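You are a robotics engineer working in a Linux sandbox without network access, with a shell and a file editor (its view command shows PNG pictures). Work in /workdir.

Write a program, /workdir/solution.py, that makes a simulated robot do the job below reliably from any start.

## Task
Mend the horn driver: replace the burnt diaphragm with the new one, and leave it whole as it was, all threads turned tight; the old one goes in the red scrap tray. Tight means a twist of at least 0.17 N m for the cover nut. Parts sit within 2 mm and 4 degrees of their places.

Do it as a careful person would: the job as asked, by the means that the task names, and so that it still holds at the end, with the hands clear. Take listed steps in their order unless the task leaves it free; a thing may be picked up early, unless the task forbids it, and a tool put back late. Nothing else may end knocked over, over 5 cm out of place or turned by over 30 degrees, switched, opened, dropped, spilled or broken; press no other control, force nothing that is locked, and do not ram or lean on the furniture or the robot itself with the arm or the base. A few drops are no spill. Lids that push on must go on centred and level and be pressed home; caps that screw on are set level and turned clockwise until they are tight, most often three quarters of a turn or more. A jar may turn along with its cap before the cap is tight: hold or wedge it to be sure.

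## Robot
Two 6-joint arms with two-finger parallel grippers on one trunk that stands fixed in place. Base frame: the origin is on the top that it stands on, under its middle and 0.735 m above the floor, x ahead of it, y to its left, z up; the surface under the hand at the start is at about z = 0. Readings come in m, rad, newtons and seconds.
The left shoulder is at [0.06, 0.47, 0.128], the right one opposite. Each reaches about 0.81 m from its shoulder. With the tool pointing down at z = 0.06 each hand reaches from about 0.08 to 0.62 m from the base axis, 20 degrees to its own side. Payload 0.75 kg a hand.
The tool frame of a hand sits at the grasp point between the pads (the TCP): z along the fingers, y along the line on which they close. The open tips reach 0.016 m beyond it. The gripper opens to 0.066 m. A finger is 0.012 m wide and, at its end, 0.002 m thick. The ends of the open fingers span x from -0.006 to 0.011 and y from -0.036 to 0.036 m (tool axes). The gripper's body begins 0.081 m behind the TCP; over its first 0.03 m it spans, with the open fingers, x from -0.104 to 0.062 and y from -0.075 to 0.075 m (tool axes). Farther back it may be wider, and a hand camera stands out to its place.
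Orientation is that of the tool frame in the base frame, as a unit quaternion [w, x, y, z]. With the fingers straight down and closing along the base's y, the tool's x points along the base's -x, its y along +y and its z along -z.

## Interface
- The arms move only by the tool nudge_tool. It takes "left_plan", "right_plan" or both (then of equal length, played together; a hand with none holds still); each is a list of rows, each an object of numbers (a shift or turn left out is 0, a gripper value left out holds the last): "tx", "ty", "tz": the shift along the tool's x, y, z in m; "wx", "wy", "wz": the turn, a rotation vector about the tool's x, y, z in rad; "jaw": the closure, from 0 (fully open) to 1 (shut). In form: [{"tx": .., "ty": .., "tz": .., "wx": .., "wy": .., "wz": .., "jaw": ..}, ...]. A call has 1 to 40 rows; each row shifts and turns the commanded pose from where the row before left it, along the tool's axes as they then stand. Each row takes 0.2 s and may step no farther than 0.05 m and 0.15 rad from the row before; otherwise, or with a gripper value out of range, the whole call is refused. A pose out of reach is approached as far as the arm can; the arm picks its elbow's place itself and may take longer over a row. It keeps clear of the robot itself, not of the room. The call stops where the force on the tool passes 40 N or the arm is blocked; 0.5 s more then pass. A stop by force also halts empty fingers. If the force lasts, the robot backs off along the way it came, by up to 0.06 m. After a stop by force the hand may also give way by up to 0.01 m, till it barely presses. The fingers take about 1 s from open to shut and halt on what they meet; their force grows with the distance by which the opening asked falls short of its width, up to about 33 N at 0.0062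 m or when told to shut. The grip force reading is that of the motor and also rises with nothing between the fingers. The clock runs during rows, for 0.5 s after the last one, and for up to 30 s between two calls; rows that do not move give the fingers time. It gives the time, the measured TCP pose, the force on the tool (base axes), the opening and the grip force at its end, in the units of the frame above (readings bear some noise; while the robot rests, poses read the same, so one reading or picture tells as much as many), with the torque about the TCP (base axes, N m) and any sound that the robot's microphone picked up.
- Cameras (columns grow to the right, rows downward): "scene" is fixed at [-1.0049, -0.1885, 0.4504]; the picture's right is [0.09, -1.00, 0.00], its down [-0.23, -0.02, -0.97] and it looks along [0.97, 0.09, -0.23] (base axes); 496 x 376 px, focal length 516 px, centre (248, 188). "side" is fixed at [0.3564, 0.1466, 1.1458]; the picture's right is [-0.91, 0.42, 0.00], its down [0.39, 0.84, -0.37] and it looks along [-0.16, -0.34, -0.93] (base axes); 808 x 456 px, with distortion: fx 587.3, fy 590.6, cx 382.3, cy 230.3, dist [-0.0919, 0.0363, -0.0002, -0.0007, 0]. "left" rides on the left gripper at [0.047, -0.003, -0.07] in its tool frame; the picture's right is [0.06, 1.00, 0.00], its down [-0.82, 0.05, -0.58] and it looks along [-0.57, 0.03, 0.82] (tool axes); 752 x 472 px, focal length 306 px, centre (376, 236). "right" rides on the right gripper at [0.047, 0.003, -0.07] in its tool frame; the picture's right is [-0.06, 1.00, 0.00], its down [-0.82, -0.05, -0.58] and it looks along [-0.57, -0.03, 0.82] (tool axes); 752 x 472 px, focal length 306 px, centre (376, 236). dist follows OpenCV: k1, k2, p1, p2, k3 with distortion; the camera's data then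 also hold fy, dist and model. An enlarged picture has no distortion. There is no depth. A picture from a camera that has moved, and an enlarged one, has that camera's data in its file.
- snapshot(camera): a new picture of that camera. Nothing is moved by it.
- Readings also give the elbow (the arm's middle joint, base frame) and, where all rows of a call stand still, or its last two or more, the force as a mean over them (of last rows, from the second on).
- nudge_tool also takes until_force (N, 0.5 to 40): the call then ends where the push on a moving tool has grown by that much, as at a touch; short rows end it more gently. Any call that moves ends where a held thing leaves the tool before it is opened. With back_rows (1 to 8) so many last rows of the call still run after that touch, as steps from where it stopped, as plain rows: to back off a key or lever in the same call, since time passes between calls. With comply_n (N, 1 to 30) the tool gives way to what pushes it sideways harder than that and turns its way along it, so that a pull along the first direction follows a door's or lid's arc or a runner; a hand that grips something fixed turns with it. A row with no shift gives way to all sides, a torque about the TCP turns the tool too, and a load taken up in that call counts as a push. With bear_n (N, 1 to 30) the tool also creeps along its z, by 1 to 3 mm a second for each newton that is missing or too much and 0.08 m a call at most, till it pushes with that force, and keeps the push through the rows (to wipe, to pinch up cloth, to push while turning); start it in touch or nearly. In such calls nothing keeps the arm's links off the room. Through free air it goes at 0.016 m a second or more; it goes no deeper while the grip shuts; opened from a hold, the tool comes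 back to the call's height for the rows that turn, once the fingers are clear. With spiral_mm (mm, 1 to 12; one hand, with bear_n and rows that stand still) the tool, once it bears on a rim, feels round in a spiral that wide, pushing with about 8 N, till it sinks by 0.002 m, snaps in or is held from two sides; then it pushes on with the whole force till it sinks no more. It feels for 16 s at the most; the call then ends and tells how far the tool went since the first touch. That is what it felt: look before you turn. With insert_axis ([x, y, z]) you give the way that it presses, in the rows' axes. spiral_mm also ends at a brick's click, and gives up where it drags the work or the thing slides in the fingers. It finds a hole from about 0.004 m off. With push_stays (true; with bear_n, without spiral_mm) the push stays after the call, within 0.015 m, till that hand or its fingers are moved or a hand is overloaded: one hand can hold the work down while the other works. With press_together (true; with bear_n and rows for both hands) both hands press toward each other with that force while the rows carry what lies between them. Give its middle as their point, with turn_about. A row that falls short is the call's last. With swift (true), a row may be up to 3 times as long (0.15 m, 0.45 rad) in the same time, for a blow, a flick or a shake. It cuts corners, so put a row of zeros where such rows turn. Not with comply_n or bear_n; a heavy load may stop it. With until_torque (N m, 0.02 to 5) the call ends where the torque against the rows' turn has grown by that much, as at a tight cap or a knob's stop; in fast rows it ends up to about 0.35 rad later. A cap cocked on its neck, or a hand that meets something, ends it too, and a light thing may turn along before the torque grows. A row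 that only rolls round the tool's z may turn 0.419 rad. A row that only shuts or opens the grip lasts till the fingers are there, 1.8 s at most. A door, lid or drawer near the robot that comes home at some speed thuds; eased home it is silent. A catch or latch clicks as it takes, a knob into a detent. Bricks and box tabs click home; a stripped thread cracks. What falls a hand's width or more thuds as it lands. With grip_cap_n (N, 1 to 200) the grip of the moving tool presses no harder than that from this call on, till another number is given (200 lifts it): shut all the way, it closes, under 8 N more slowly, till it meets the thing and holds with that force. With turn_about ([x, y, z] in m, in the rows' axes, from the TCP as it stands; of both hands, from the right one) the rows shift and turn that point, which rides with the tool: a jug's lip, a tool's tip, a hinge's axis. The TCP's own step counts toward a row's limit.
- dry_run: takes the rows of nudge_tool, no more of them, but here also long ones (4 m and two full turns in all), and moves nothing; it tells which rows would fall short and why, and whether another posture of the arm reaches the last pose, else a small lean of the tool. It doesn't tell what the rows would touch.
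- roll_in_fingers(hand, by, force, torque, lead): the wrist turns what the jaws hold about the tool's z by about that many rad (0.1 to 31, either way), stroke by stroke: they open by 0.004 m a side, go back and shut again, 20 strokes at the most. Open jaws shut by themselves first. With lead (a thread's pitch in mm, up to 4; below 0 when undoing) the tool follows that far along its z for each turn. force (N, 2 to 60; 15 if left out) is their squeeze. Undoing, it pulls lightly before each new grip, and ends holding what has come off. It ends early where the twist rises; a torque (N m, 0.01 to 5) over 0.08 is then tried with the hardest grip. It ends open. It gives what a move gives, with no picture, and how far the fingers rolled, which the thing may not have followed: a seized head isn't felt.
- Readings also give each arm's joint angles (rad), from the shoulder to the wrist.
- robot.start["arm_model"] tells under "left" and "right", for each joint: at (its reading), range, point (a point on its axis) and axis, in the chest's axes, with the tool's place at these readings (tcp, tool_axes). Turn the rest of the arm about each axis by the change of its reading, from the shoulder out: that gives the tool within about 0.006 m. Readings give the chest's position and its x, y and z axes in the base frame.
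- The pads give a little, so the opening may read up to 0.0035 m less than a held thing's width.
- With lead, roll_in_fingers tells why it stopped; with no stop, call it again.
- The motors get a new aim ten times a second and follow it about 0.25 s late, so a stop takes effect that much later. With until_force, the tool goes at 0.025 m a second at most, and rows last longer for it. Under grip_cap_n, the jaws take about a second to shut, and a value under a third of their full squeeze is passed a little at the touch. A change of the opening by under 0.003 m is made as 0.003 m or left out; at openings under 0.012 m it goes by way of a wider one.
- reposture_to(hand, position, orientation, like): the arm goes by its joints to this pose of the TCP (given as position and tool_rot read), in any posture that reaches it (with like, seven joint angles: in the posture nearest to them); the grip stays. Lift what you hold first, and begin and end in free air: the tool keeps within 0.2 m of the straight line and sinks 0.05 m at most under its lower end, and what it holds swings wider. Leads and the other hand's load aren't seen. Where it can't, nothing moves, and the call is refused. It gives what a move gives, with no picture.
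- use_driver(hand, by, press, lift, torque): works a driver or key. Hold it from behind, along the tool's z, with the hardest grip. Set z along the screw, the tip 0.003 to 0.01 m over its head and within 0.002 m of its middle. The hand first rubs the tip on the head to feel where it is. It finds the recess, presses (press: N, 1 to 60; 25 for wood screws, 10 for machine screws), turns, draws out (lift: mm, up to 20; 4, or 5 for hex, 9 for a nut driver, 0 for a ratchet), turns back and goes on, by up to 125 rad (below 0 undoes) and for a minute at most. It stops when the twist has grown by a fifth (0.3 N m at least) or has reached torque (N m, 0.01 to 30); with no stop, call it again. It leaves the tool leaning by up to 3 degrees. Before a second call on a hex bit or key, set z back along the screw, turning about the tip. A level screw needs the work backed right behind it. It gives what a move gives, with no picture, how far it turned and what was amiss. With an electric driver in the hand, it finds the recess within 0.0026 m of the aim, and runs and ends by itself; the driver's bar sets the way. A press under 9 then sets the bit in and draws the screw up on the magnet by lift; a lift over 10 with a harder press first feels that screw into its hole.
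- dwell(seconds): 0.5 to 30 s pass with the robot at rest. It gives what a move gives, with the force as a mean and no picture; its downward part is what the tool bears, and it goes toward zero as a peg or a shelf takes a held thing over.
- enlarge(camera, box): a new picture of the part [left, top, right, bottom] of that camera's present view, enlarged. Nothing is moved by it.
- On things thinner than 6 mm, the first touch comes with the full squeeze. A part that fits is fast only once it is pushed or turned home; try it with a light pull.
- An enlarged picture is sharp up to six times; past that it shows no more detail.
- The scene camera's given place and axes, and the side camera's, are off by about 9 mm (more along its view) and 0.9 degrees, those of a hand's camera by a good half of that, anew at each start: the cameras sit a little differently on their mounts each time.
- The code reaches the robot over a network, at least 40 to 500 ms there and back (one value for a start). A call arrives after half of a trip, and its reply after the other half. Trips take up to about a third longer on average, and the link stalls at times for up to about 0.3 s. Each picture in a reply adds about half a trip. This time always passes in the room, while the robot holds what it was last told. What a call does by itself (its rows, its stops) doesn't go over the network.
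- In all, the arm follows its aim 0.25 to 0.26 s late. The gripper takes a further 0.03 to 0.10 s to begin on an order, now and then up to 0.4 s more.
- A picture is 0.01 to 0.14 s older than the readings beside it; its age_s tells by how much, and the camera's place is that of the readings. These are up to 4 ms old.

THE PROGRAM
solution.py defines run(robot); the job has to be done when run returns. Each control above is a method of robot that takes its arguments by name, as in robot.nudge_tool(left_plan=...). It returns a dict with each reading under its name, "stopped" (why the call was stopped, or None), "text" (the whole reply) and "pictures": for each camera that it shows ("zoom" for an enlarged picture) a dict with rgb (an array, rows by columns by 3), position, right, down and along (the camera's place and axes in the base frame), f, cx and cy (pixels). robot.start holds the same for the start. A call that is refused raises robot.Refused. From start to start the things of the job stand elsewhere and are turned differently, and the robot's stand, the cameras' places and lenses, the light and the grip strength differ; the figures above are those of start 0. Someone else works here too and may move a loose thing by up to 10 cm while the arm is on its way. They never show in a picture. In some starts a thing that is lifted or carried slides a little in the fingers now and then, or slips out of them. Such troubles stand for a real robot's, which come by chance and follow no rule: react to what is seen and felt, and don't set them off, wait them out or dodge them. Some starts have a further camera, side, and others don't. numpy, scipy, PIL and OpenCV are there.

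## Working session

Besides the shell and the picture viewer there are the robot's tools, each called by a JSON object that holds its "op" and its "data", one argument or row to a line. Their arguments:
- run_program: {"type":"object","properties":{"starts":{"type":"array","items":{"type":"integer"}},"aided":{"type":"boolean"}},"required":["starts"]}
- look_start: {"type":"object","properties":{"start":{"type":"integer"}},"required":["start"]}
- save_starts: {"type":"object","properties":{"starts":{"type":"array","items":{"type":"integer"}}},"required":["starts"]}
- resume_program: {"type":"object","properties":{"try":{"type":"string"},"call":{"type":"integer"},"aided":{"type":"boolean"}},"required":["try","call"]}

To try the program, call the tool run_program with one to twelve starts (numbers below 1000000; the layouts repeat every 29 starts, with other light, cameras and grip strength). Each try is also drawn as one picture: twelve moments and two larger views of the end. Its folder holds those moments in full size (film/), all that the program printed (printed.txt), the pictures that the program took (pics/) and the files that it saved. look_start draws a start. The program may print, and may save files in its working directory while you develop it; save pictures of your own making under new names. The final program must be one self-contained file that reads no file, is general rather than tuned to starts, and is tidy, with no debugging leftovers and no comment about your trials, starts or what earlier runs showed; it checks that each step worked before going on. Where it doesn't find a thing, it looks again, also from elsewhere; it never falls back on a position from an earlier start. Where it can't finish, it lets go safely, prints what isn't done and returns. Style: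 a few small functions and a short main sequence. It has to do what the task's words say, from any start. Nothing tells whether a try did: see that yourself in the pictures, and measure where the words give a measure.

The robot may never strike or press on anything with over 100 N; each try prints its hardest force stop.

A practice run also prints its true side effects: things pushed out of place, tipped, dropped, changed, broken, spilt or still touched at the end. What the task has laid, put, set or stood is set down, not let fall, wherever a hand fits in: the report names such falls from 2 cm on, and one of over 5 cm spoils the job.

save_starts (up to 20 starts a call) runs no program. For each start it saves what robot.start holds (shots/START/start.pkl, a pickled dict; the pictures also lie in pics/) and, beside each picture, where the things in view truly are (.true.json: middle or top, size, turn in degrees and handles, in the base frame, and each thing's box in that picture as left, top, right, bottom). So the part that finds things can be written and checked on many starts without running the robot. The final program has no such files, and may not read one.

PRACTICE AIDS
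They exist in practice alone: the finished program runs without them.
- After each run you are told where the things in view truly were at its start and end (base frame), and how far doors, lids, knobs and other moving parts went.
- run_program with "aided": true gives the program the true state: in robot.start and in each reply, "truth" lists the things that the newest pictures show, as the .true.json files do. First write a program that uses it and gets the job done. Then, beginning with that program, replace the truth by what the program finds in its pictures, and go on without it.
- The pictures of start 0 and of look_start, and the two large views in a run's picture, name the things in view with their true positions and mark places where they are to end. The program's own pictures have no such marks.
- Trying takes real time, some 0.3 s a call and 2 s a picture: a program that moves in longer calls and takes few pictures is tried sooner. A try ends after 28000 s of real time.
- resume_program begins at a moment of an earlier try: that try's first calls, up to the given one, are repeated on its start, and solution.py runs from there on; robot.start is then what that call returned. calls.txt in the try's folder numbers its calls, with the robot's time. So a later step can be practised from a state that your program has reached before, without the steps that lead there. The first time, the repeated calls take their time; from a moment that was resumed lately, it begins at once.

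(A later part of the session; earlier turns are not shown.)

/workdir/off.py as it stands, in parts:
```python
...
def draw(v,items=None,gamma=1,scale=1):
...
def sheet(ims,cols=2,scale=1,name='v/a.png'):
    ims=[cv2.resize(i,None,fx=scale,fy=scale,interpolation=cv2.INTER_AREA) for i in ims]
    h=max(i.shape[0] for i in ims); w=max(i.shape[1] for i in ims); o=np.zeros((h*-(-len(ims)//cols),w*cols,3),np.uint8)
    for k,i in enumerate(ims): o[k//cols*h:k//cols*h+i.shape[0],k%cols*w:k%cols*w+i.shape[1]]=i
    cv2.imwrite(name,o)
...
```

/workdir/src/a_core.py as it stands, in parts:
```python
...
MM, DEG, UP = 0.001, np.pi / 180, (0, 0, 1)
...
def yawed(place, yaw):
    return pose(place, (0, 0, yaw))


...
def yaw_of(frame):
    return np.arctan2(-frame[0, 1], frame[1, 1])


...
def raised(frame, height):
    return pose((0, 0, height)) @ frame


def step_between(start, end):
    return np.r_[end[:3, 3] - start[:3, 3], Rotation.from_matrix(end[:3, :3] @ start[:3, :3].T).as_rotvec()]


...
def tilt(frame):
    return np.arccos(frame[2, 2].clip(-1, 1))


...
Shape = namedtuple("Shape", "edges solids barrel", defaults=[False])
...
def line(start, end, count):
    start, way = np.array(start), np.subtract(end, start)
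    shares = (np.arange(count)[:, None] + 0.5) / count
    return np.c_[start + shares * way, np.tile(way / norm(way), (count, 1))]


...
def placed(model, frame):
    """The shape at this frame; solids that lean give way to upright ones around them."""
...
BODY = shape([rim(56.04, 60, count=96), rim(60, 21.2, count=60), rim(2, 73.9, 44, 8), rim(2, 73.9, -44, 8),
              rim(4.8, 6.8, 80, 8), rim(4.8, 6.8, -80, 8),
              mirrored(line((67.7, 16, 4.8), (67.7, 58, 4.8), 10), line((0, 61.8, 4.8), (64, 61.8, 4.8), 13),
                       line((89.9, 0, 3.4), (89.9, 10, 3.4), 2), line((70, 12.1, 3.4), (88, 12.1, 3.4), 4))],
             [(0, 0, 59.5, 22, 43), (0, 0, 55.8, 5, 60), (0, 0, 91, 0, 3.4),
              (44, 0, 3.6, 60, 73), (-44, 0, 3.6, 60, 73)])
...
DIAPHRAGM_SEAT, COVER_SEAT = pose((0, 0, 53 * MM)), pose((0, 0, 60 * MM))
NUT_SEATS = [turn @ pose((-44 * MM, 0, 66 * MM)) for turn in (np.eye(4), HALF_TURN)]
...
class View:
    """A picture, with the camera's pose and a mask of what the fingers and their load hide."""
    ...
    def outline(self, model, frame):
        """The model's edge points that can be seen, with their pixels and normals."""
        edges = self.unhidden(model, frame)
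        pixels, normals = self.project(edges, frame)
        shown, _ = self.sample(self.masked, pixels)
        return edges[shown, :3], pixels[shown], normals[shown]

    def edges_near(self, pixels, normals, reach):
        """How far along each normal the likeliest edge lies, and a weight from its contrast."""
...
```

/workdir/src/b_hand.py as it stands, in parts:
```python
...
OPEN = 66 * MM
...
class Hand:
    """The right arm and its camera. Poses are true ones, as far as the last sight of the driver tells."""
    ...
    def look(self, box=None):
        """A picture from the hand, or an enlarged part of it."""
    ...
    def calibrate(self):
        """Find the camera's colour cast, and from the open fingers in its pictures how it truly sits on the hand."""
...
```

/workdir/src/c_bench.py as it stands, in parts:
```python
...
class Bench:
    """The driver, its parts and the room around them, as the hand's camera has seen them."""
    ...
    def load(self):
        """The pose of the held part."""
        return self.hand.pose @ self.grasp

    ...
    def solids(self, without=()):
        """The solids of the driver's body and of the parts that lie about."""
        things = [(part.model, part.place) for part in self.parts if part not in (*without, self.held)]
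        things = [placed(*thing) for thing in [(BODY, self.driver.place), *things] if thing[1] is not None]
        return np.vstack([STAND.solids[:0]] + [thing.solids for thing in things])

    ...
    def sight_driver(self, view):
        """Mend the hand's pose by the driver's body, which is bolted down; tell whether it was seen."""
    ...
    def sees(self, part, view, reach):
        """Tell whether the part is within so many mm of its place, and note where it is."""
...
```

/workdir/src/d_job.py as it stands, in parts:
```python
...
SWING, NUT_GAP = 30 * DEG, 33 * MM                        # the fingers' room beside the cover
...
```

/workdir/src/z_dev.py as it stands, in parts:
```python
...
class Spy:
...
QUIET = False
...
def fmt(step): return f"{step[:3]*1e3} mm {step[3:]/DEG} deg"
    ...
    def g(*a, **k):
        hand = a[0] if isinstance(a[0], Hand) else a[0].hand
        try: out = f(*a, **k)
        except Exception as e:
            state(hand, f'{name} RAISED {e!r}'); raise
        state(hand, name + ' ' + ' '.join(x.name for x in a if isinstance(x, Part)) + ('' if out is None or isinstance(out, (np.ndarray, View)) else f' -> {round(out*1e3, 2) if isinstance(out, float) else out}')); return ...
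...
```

View /workdir/v/a.png

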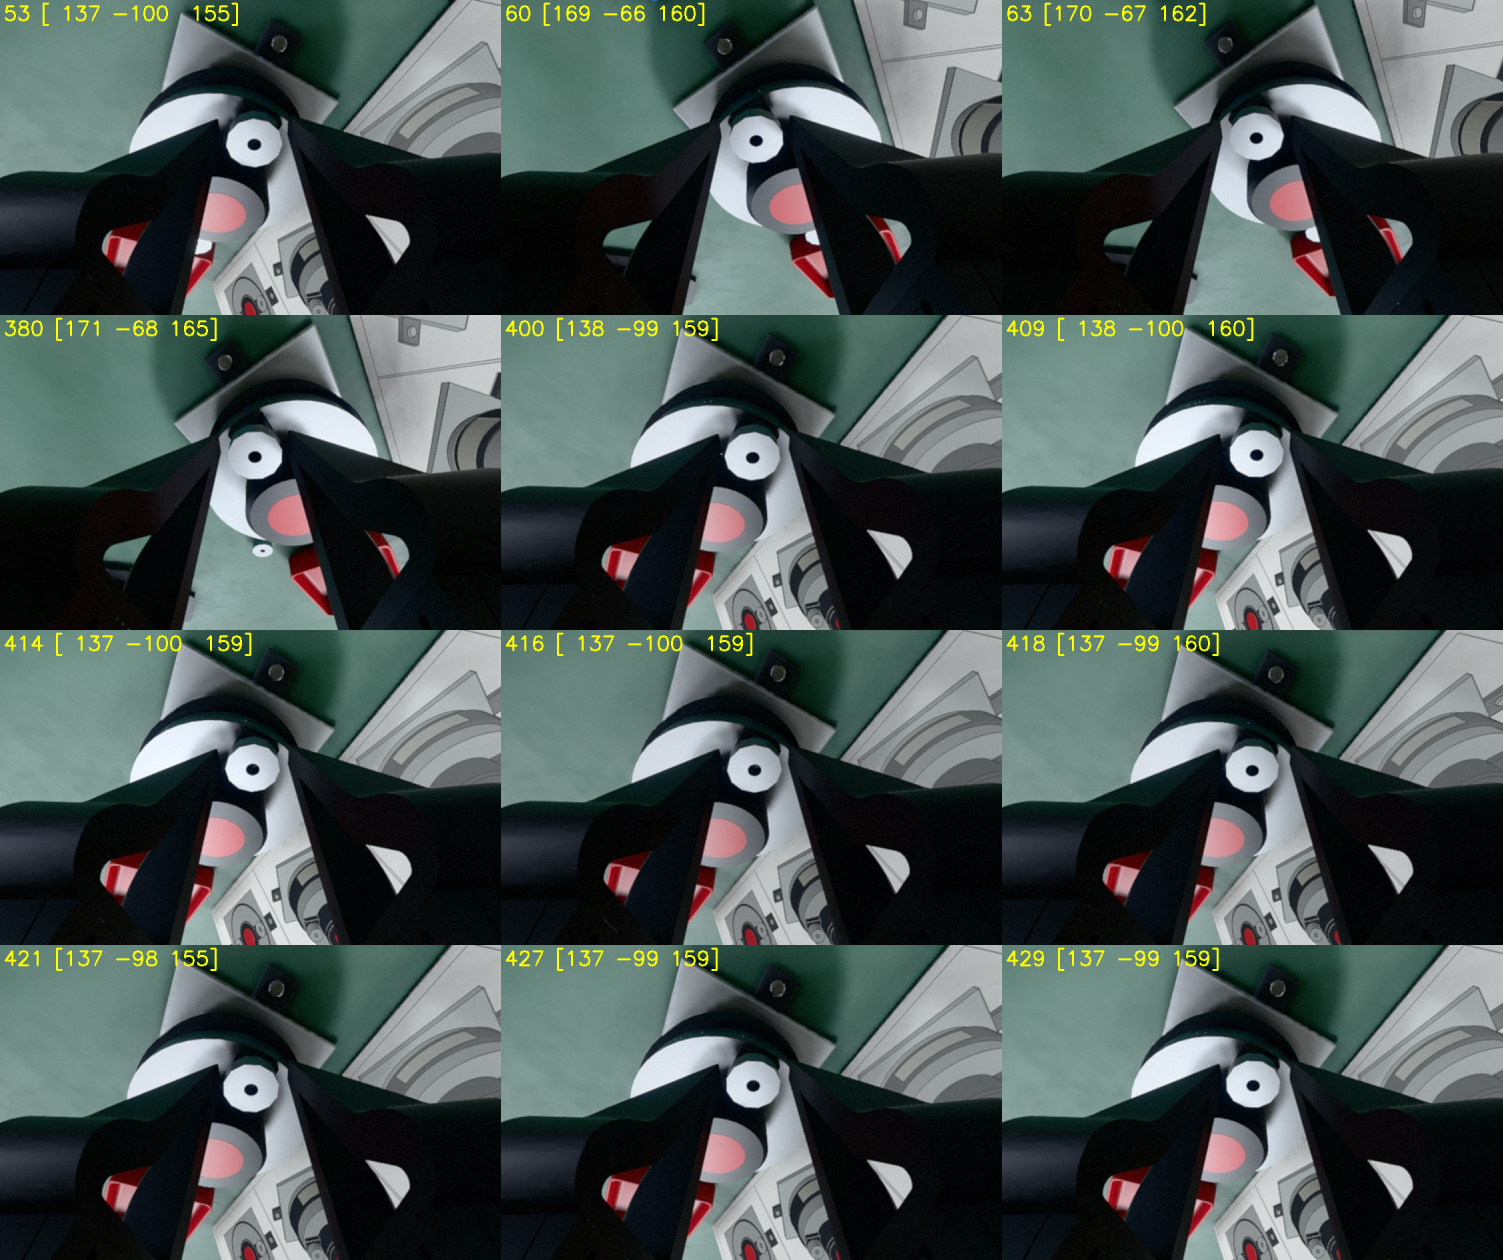

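```bash
cd /workdir && export OMP_NUM_THREADS=1 && ls runs/038_start1026/pics | head -20 | tr '\n' ' '; cat > /tmp/g.py <<'E'
exec(open('off.py').read()); QUIET=True
import json,pickle
from PIL import Image
def pic(run,k):
    f=sorted(glob.glob(f'runs/{run}/pics/{k:03d}_*.png'))
    f=[x for x in f if 'right' in x or 'zoom' in x][0]; d=json.load(open(f[:-3]+'json')); d['rgb']=np.array(Image.open(f).convert('RGB')); return d
S=pickle.load(open(glob.glob('shots/*/start.pkl')[0],'rb'))
class Rob:
    def __init__(s,run): s.run=run; s.start=S; s.n=0; s.log=[(0,0,{})]; s.views=[]
    def pack(s,k): pass
    def snapshot(s,camera): return {'pictures':{'right':pic(s.run,s.k)}}
    def enlarge(s,camera,box): return {'pictures':{'zoom':pic(s.run,s.k+1)}}
def setup(run,kcal,driver):
    r=Rob(run); h=Hand(r); h.mount0=h.mount.copy(); b=Bench(h); at(b,kcal,OPEN); print('cal',h.calibrate(), fmt(step_between(h.mount0,h.mount)))
    b.driver.place=driver
    for part, seat in zip((b.old, b.cover, *b.nuts), (DIAPHRAGM_SEAT, COVER_SEAT, *NUT_SEATS)):
        part.place, part.seat = driver @ seat, driver @ seat
    return b
def at(b,k,gap):
    h=b.hand; h.robot.k=k; t=View(pic(h.robot.run,k)).camera@inv(h.mount0); x,y,z,w=Rotation.from_matrix(t[:3,:3]).as_quat()
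    h.reply=dict(right_position=t[:3,3],right_tool_rot=[w,x,y,z],right_finger_gap=gap)
E
cat > /tmp/g1.py <<'E'
exec(open('/tmp/g.py').read())
b=setup('038_start1026',6,yawed((0.216,-0.145,0),-45*DEG)); nut=b.nuts[0]; ims=[]
for k in (48,51,53,60,63,67,70,73,76,79,82,85,88,91,380,387,389,395,398,400,403,409,411,414,416,418,421,427,429):
    at(b,k,NUT_GAP); v=b.hand.look(); ok=b.sight_driver(v); mb=v.fits[-1][2]
    if k==380: nut.place=raised(nut.seat,6*MM)
    s=b.sees(nut,v,4); m=v.fits[-1][2]
    print(k,ok,round(mb,2),s,round(m,2),(nut.place-nut.seat)[:3,3]*1e3,'tilt',round(tilt(nut.place)/DEG,1),'yaw',round(yaw_of(nut.place)/DEG%30,1),'err',fmt(b.hand.error))
    if k in(53,418,427,429): ims.append(draw(v,gamma=.5,scale=3)[:900,500:1750])
sheet(ims,2,.62)
E
python3 /tmp/g1.py
```

```text
000_left.json 000_left.png 000_right.json 000_right.png 000_scene.json 000_scene.png 000_side.json 000_side.png 006_right.json 006_right.png 007_zoom.json 007_zoom.png 008_right.json 008_right.png 011_right.json 011_right.png 014_right.json 014_right.png 019_right.json 019_right.png cal True [-0.53 -1.51 -2.56] mm [ 0.57  0.31 -0.04] deg
48 True 0.82 True 0.87 [-0.43 -0.42  1.78] tilt 1.0 yaw 0.2 err [-0.5  -1.55 -0.97] mm [ 0.06  0.61 -1.42] deg
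51 True 0.83 True 0.89 [-0.25 -0.19  1.14] tilt 1.3 yaw 28.5 err [-0.29 -0.78 -0.58] mm [-0.32  0.6  -1.73] deg
53 True 0.78 True 0.88 [-0.24  0.15  0.97] tilt 1.1 yaw 29.3 err [ 0.09 -0.74 -0.56] mm [-0.62  0.51 -1.85] deg
60 True 0.68 True 0.92 [0.4  0.74 1.9 ] tilt 0.6 yaw 19.6 err [ 1.5  -0.76 -0.42] mm [ 0.09  0.53 -2.57] deg
63 True 0.75 True 0.89 [0.38 0.58 2.26] tilt 0.3 yaw 2.1 err [ 1.21 -0.87 -0.59] mm [ 0.07  0.5  -2.55] deg
67 True 0.71 True 0.91 [0.22 0.81 3.2 ] tilt 0.4 yaw 19.1 err [ 1.47 -0.54 -0.64] mm [ 0.08  0.38 -2.55] deg
70 True 0.68 True 0.88 [0.34 0.63 3.56] tilt 0.6 yaw 3.2 err [ 1.43 -0.77 -0.44] mm [ 0.09  0.42 -2.54] deg
73 True 0.72 True 0.92 [0.2  0.72 4.37] tilt 0.4 yaw 21.1 err [ 1.07 -0.82 -0.42] mm [ 0.08  0.37 -2.48] deg
76 True 0.72 True 0.87 [0.28 0.71 5.  ] tilt 0.6 yaw 5.9 err [ 1.08 -0.79 -0.45] mm [ 0.15  0.38 -2.48] deg
79 True 0.71 True 0.92 [0.18 0.75 5.73] tilt 0.3 yaw 23.3 err [ 1.38 -0.69 -0.64] mm [ 0.15  0.4  -2.51] deg
82 True 0.72 True 0.91 [0.3  0.66 6.17] tilt 0.4 yaw 8.4 err [ 1.23 -0.48 -0.5 ] mm [ 0.08  0.4  -2.54] deg
85 True 0.72 True 0.89 [0.33 0.57 6.84] tilt 0.6 yaw 28.5 err [ 1.14 -0.72 -0.39] mm [ 0.13  0.44 -2.47] deg
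88 True 0.73 True 0.92 [0.34 0.47 7.18] tilt 0.3 yaw 22.1 err [ 1.42 -0.75 -0.48] mm [ 0.09  0.44 -2.57] deg
91 True 0.75 True 0.89 [0.64 0.59 7.32] tilt 0.3 yaw 10.6 err [ 1.4  -0.59 -0.49] mm [ 0.1   0.52 -2.53] deg
380 True 0.75 True 0.92 [0.44 0.65 6.93] tilt 0.2 yaw 14.6 err [ 1.47 -0.72 -0.68] mm [ 0.04  0.55 -2.61] deg
387 True 0.79 True 0.89 [-0.21  0.18  6.22] tilt 0.8 yaw 27.5 err [-0.02 -0.71 -0.68] mm [-0.5   0.63 -2.11] deg
389 True 0.71 True 0.87 [-0.19  0.24  5.62] tilt 0.8 yaw 9.8 err [ 0.02 -0.7  -0.45] mm [-0.54  0.65 -2.13] deg
395 True 0.81 True 0.89 [-0.12  0.21  4.94] tilt 0.8 yaw 27.1 err [ 0.09 -0.64 -0.89] mm [-0.53  0.68 -1.92] deg
398 True 0.77 True 0.86 [-0.26  0.16  4.37] tilt 0.9 yaw 9.2 err [-0.18 -0.67 -0.6 ] mm [-0.53  0.61 -1.94] deg
400 True 0.67 True 0.85 [-0.29  0.28  3.82] tilt 0.7 yaw 23.3 err [-0.08 -0.89 -0.71] mm [-0.55  0.6  -1.98] deg
403 True 0.65 True 0.88 [-0.03  0.52  3.18] tilt 0.8 yaw 26.3 err [ 0.24 -0.51 -0.6 ] mm [-0.64  0.81 -2.17] deg
409 True 0.78 True 0.85 [-0.24  0.22  2.47] tilt 1.0 yaw 10.2 err [-0.21 -0.55 -0.79] mm [-0.62  0.64 -1.93] deg
411 True 0.68 True 0.88 [-0.1   0.48  1.97] tilt 0.7 yaw 21.2 err [ 0.22 -0.41 -0.48] mm [-0.6   0.78 -2.14] deg
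414 True 0.8 True 0.88 [-0.23  0.37  1.19] tilt 0.8 yaw 24.6 err [-0.03 -0.47 -0.51] mm [-0.65  0.6  -1.9 ] deg
416 True 0.75 True 0.89 [-0.16  0.26  0.98] tilt 0.9 yaw 27.7 err [ 0.09 -0.52 -0.54] mm [-0.6   0.63 -1.97] deg
418 True 0.67 True 0.91 [-0.13  0.47  1.27] tilt 0.7 yaw 9.9 err [ 0.3  -0.49 -0.47] mm [-0.53  0.88 -2.17] deg
421 True 0.65 True 0.86 [-0.07  0.84  1.47] tilt 0.5 yaw 9.2 err [ 0.22 -0.25 -0.28] mm [-0.58  1.03 -2.49] deg
427 True 0.7 True 0.87 [0.08 0.9  1.51] tilt 0.6 yaw 8.8 err [ 0.65 -0.08 -0.43] mm [-0.58  1.16 -2.6 ] deg
429 True 0.68 True 0.89 [0.05 0.92 1.51] tilt 0.6 yaw 8.6 err [ 0.65 -0.03 -0.47] mm [-0.65  1.08 -2.69] deg
```

```bash
cd /workdir && export OMP_NUM_THREADS=1 && ls -d runs/*/log.pkl | cut -c6-8 | uniq -c | tr '\n' ' '; cat > /tmp/tw.py <<'E'
import pickle,glob,sys,numpy as np
np.set_printoptions(precision=2,suppress=True,linewidth=200)
fin=[];non=[];ns=[];show=0;sounds=set()
for f in sorted(glob.glob('runs/0[23]*/log.pkl')):
    if f<'runs/026': continue
    L=pickle.load(open(f,'rb')); S=[]; i=0
    def single(e): 
        p=e[1].get('right_plan'); return e[0]=='nudge_tool' and len(p)==1 and list(p[0])==['wz']
    while i<len(L)-6:
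        if all(single(e) and abs(e[1]['right_plan'][0]['wz']-1.5*np.pi/180)<1e-6 for e in L[i:i+5]):
            fr=np.mean([e[2]['right_ft_torque'][2] for e in L[i+1:i+5]]); j=i+6; felt=[]; ang=[]
            while j<len(L) and single(L[j]): felt.append(L[j][2]['right_ft_torque'][2]-fr); ang.append(L[j][1]['right_plan'][0]['wz']); j+=1
            if len(felt): S.append((i,j,fr,np.array(felt),L[j-1][2]['right_position']))
            i=j
        else: i+=1
    n=0
    for k,(i,j,fr,felt,p) in enumerate(S):
        last=k==len(S)-1 or np.linalg.norm(np.subtract(S[k+1][4],p)[:2])>0.03; n+=1
        m=np.r_[0,felt][-2:].mean()
        if last:
            fin.append((m,fr,m+fr)); ns.append(n); n=0
            if show<6: print(f[5:-8],round(fr,2),felt); show+=1
        else:
            non.append(m)
            if m>=.26: print('TWIST BUT NOT ACCEPTED',f[5:-8],i,felt)
fin=np.array(fin); print(len(fin),'nuts; final felt',np.percentile(fin[:,0],[0,5,50,100]),'friction',np.percentile(fin[:,1],[0,5,50,95,100]))
print('feel strokes',np.bincount(ns)); print('other strokes',np.histogram(non,[-1,-.05,0,.05,.1,.15,.2,.26,2])[0])
E
python3 /tmp/tw.py
```

```text
      1 004       4 005       4 006       1 007       1 008       1 009       1 010       1 011       1 012       3 013       4 014       2 015       3 016       1 017       1 018       1 019       6 020       8 021      12 022       1 023      12 024       9 025       9 026      12 027       1 028       1 029       1 030       1 032      12 033       1 034       1 035       1 036 033_start301 -0.01 [0.2  0.21 0.29 0.29]
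033_start301 -0.01 [0.18 0.25 0.33]
033_start303 0.01 [0.02 0.05 0.32 0.37]
033_start307 0.02 [0.08 0.1  0.1  0.11 0.09 0.12 0.15 0.17 0.17 0.2  0.22 0.27 0.3 ]
033_start307 0.0 [0.07 0.07 0.04 0.09 0.04 0.13 0.16 0.17 0.23 0.25 0.24 0.19 0.29 0.29]
033_start309 -0.0 [0.15 0.21 0.27 0.3 ]
9 nuts; final felt [0.26 0.26 0.29 0.34] friction [-0.01 -0.01  0.    0.03  0.03]
feel strokes [0 0 1 0 4 4]
other strokes [ 0  0 20  6  0  1  2  0]
```

```bash
cd /workdir && export OMP_NUM_THREADS=1 && grep -n -A16 "^def tighten" runs/027_start2*/solution.py | head -20 | cut -d- -f3- | cut -c1-150; ls -d runs/02[2-7]* | tr '\n' ' '; for r in 022 024 025 026 027 033; do echo $r $(cat runs/${r}_*/trace.txt 2>/dev/null | grep -c " tighten "); done; sed -i "s/if f<'runs\/026': continue/if f<'runs\/020': continue/; s/show<6/show<0/" /tmp/tw.py; python3 /tmp/tw.py
```

```text
runs/027_start220/solution.py:1222:def tighten(bench, nut):
    """Turn on by feel, in smaller steps once the nut bites, until it holds against the full twist."""
    hand, end = bench.hand, nut_yaw(bench, nut) - SWING
    for _ in range(12):
        straddle(bench, nut, SWING + 4 * DEG)
        friction = np.mean([twist_after(hand, 1.5 * DEG) for _ in range(5)][1:])
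        hand.jaws(0)
        felt = [0, 0]
        while np.mean(felt[-2:]) < TWIST and wrap(yaw_of(hand.pose) - end) > 4 * DEG and len(felt) < 40:
            felt.append(twist_after(hand, (2 if felt[-1] > 0.07 else 7) * DEG) - friction)
        print('felt', round(friction, 3), np.array(felt))
        hand.jaws(NUT_GAP)
        if abs(gauge(bench, nut)) < 0.7 * MM and np.mean(felt[-2:]) >= TWIST:
            return hand.rise(40 * MM, pace=8 * MM)
    raise Trouble(f"the {nut.name} does not get tight")



runs/027_start221/solution.py:1222:def tighten(bench, nut):
    """Turn on by feel, in smaller steps once the nut bites, until it holds against the full twist."""
runs/022_start11 runs/022_start12 runs/022_start13 runs/022_start14 runs/022_start15 runs/022_start16 runs/022_start17 runs/022_start19 runs/022_start20 runs/022_start21 runs/022_start8 runs/022_start9 runs/023_start31 runs/024_start107 runs/024_start12 runs/024_start200 runs/024_start201 runs/024_start202 runs/024_start203 runs/024_start204 runs/024_start205 runs/024_start206 runs/024_start207 runs/024_start4 runs/024_start74 runs/025_start210 runs/025_start211 runs/025_start212 runs/025_start213 runs/025_start214 runs/025_start215 runs/025_start216 runs/025_start217 runs/025_start218 runs/026_start210 runs/026_start211 runs/026_start212 runs/026_start213 runs/026_start214 runs/026_start215 runs/026_start216 runs/026_start217 runs/026_start218 runs/027_start220 runs/027_start221 runs/027_start222 runs/027_start223 runs/027_start224 runs/027_start225 runs/027_start226 runs/027_start227 runs/027_start228 runs/027_start229 runs/027_start230 runs/027_start231 022 0
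024 44
025 0
026 0
027 0
033 24
TWIST BUT NOT ACCEPTED 024_start107 419 [0.07 0.06 0.06 0.12 0.12 0.14 0.17 0.2  0.23 0.28 0.25]
TWIST BUT NOT ACCEPTED 024_start206 423 [0.04 0.09 0.06 0.07 0.06 0.16 0.2  0.25 0.26 0.27]
TWIST BUT NOT ACCEPTED 024_start207 406 [0.05 0.06 0.17 0.17 0.21 0.27 0.27]
43 nuts; final felt [0.26 0.26 0.28 0.4 ] friction [-0.03 -0.03  0.01  0.03  0.04]
feel strokes [ 0  0  1  4 15 22  0  1]
other strokes [ 0 26 77 29  6  5  2  3]
```

```bash
cd /workdir && grep -n "^TWIST" runs/024_start107/solution.py; grep -A16 "^def tighten" runs/024_start107/solution.py | cut -c1-150; for s in 107 206 207; do echo == $s; grep -E "^felt|gauge|tighten" runs/024_start$s/trace.txt | awk '/^felt/{p=1} p' | head -12 | cut -c1-130; done; cat runs/02[4-7]*/trace.txt runs/033*/trace.txt 2>/dev/null | grep -B1 " tighten " | grep gauge | sed 's/.*-> //; s/ t .*//' | sort -n | tr '\n' ' '
```

```text
1141:TWIST = 0.26                                              # N m beyond the wrist's friction, well over the 0.17 asked
def tighten(bench, nut):
    """Turn on by feel, in smaller steps once the nut bites, until it holds against the full twist."""
    hand, end = bench.hand, nut_yaw(bench, nut) - SWING
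    for _ in range(12):
        straddle(bench, nut, SWING + 4 * DEG)
        friction = np.mean([twist_after(hand, 1.5 * DEG) for _ in range(5)][1:])
        hand.jaws(0)
        felt = [0, 0]
        while np.mean(felt[-2:]) < TWIST and wrap(yaw_of(hand.pose) - end) > 4 * DEG and len(felt) < 40:
            felt.append(twist_after(hand, (2 if felt[-1] > 0.07 else 7) * DEG) - friction)
        print('felt', round(friction, 3), np.array(felt))
        hand.jaws(NUT_GAP)
        if abs(gauge(bench, nut)) < 0.7 * MM and np.mean(felt[-2:]) >= TWIST:
            return hand.rise(40 * MM, pace=8 * MM)
    raise Trouble(f"the {nut.name} does not get tight")


== 107
felt -0.008 [ 0.    0.    0.04  0.09  0.01  0.09  0.01  0.08 -0.    0.1   0.02  0.09 -0.01  0.04]
399 gauge first nut -> 1.42 t 747.6 [107.65 -28.64  88.63] yaw -76 lean 1 F [0.1, -1.5, -0.2] gap 0.0334
felt -0.008 [ 0.    0.   -0.03  0.05  0.03  0.03  0.06  0.05  0.08  0.05  0.05]
417 gauge first nut -> 1.27 t 764.0 [107.09 -29.58  88.11] yaw -74 lean 1 F [-0.2, 2.0, 0.8] gap 0.0336
felt 0.0 [0.   0.   0.07 0.06 0.06 0.12 0.12 0.14 0.17 0.2  0.23 0.28 0.25]
437 gauge first nut -> 1.65 t 781.8 [107.36 -29.93  88.44] yaw -58 lean 1 F [-0.6, 0.9, 0.0] gap 0.0331
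felt -0.005 [0.   0.   0.36 0.43]
448 gauge first nut -> 0.33 t 792.2 [107.46 -29.96  87.53] yaw -25 lean 0 F [-0.2, -1.2, -0.5] gap 0.0326
449 tighten first nut t 794.8 [107.26 -30.36 126.03] yaw -25 lean 0 F [-0.1, 1.0, -3.0] gap 0.0326
===== 8 tighten the second nut real 1113 cpu 74
482 gauge second nut -> 5.82 t 832.5 [172.35 -90.73  91.9 ] yaw 108 lean 0 F [0.1, 0.5, 0.8] gap 0.0331
487 gauge second nut -> 5.4 t 848.2 [171.99 -90.16  91.86] yaw 166 lean 1 F [0.1, 0.2, -0.9] gap 0.0331
== 206
felt 0.018 [ 0.    0.    0.02  0.03  0.06 -0.01 -0.01  0.02  0.01 -0.01]
381 gauge first nut -> 0.26 t 749.3 [ 186.74 -114.26   87.29] yaw -73 lean 3 F [1.2, 2.5, 0.5] gap 0.0331
felt 0.005 [ 0.    0.    0.06  0.02 -0.   -0.01  0.05  0.06  0.07  0.04]
401 gauge first nut -> 0.46 t 770.8 [ 187.41 -115.24   87.32] yaw -74 lean 1 F [0.7, 3.9, -2.5] gap 0.0336
felt 0.02 [ 0.    0.   -0.01  0.05  0.07  0.02  0.04  0.02 -0.02 -0.01]
418 gauge first nut -> 0.56 t 789.4 [ 187.35 -115.16   87.13] yaw -73 lean 1 F [-1.6, 0.2, -0.6] gap 0.0328
felt 0.012 [0.   0.   0.04 0.09 0.06 0.07 0.06 0.16 0.2  0.25 0.26 0.27]
440 gauge first nut -> 0.74 t 812.0 [ 186.71 -114.77   86.95] yaw -62 lean 2 F [0.4, 1.7, 0.2] gap 0.0333
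felt -0.002 [0.   0.   0.4  0.37]
452 gauge first nut -> 0.02 t 824.9 [ 186.84 -115.67   86.52] yaw -26 lean 1 F [-0.4, -1.6, -0.8] gap 0.0328
453 tighten first nut t 827.6 [ 187.04 -115.57  127.02] yaw -26 lean 2 F [1.0, 1.5, -3.4] gap 0.0328
===== 8 tighten the second nut real 1130 cpu 59
== 207
felt 0.03 [ 0.    0.   -0.02  0.05  0.04  0.03 -0.03  0.01 -0.02 -0.01]
384 gauge first nut -> 0.48 t 794.8 [116.92 -46.85  87.62] yaw -73 lean 2 F [-0.1, -1.1, 0.1] gap 0.0337
felt 0.02 [ 0.    0.   -0.01  0.    0.05  0.03  0.    0.04  0.06  0.  ]
404 gauge first nut -> 0.61 t 816.9 [117.61 -45.97  87.6 ] yaw -73 lean 0 F [-0.5, -0.7, -0.7] gap 0.0326
felt 0.04 [0.   0.   0.05 0.06 0.17 0.17 0.21 0.27 0.27]
420 gauge first nut -> 0.81 t 834.3 [117.03 -44.88  87.32] yaw -46 lean 0 F [0.7, -1.3, -0.7] gap 0.0326
felt 0.02 [0.   0.   0.03 0.06 0.25 0.3 ]
434 gauge first nut -> 0.43 t 849.4 [116.5  -45.24  87.7 ] yaw -40 lean 0 F [-0.5, -1.0, -1.4] gap 0.033
435 tighten first nut t 852.2 [116.1  -45.74 125.3 ] yaw -41 lean 0 F [0.1, 0.3, -3.8] gap 0.033
===== 8 tighten the second nut real 1223 cpu 68
468 gauge second nut -> 5.79 t 895.7 [ 181.19 -108.4    92.7 ] yaw 107 lean 1 F [0.0, 0.9, 0.9] gap 0.033
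473 gauge second nut -> 5.07 t 911.9 [ 181.53 -108.48   92.38] yaw 165 lean 2 F [-0.1, 0.8, -1.5] gap 0.033
-0.22 -0.15 -0.14 -0.12 -0.09 -0.08 -0.06 -0.05 0.0 0.01 0.02 0.03 0.07 0.09 0.09 0.1 0.12 0.14 0.33 0.37 0.43 
```

```bash
cd /workdir && export OMP_NUM_THREADS=1 && cat >> /tmp/g1.py <<'E'
def resid(v,model,frame,reach=1.5):
    pts,px,nm=v.outline(model,frame); d,w=v.edges_near(px,nm,reach); return pts,px,nm,d,w
place=b.driver.place; body=Shape(BODY.edges, placed(Shape(BODY.edges, b.solids()), inv(place)).solids)
ims=[]
for k in (414,429):
    at(b,k,NUT_GAP); v=b.hand.look()
    b.hand.error=np.r_[-0.03e-3,-0.47e-3,-0.51e-3,np.array([-0.65,0.6,-1.9])*DEG] if k==414 else np.r_[0.65e-3,-0.03e-3,-0.47e-3,np.array([-0.65,1.08,-2.69])*DEG]
    v=b.hand.look(); im=draw(v,[],gamma=.45,scale=4); pts,px,nm,d,w=resid(v,body,place)
    for p,n_,dd,ww in zip(px,nm,d,w):
        a=tuple(np.round((p+.5)*4-.5).astype(int).tolist()); c=(0,0,255) if ww==0 else (0,255,0) if abs(dd)<.8 else (0,255,255)
        cv2.circle(im,a,3,c,-1)
        if ww>0: cv2.line(im,a,tuple(np.round((p+dd*n_*3+.5)*4-.5).astype(int).tolist()),c,1)
    ims.append(im[:1500,700:2200])
sheet(ims,2,.66)
E
python3 /tmp/g1.py | tail -1
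```

```text
429 True 0.68 True 0.89 [0.05 0.92 1.51] tilt 0.6 yaw 8.6 err [ 0.65 -0.03 -0.47] mm [-0.65  1.08 -2.69] deg
```

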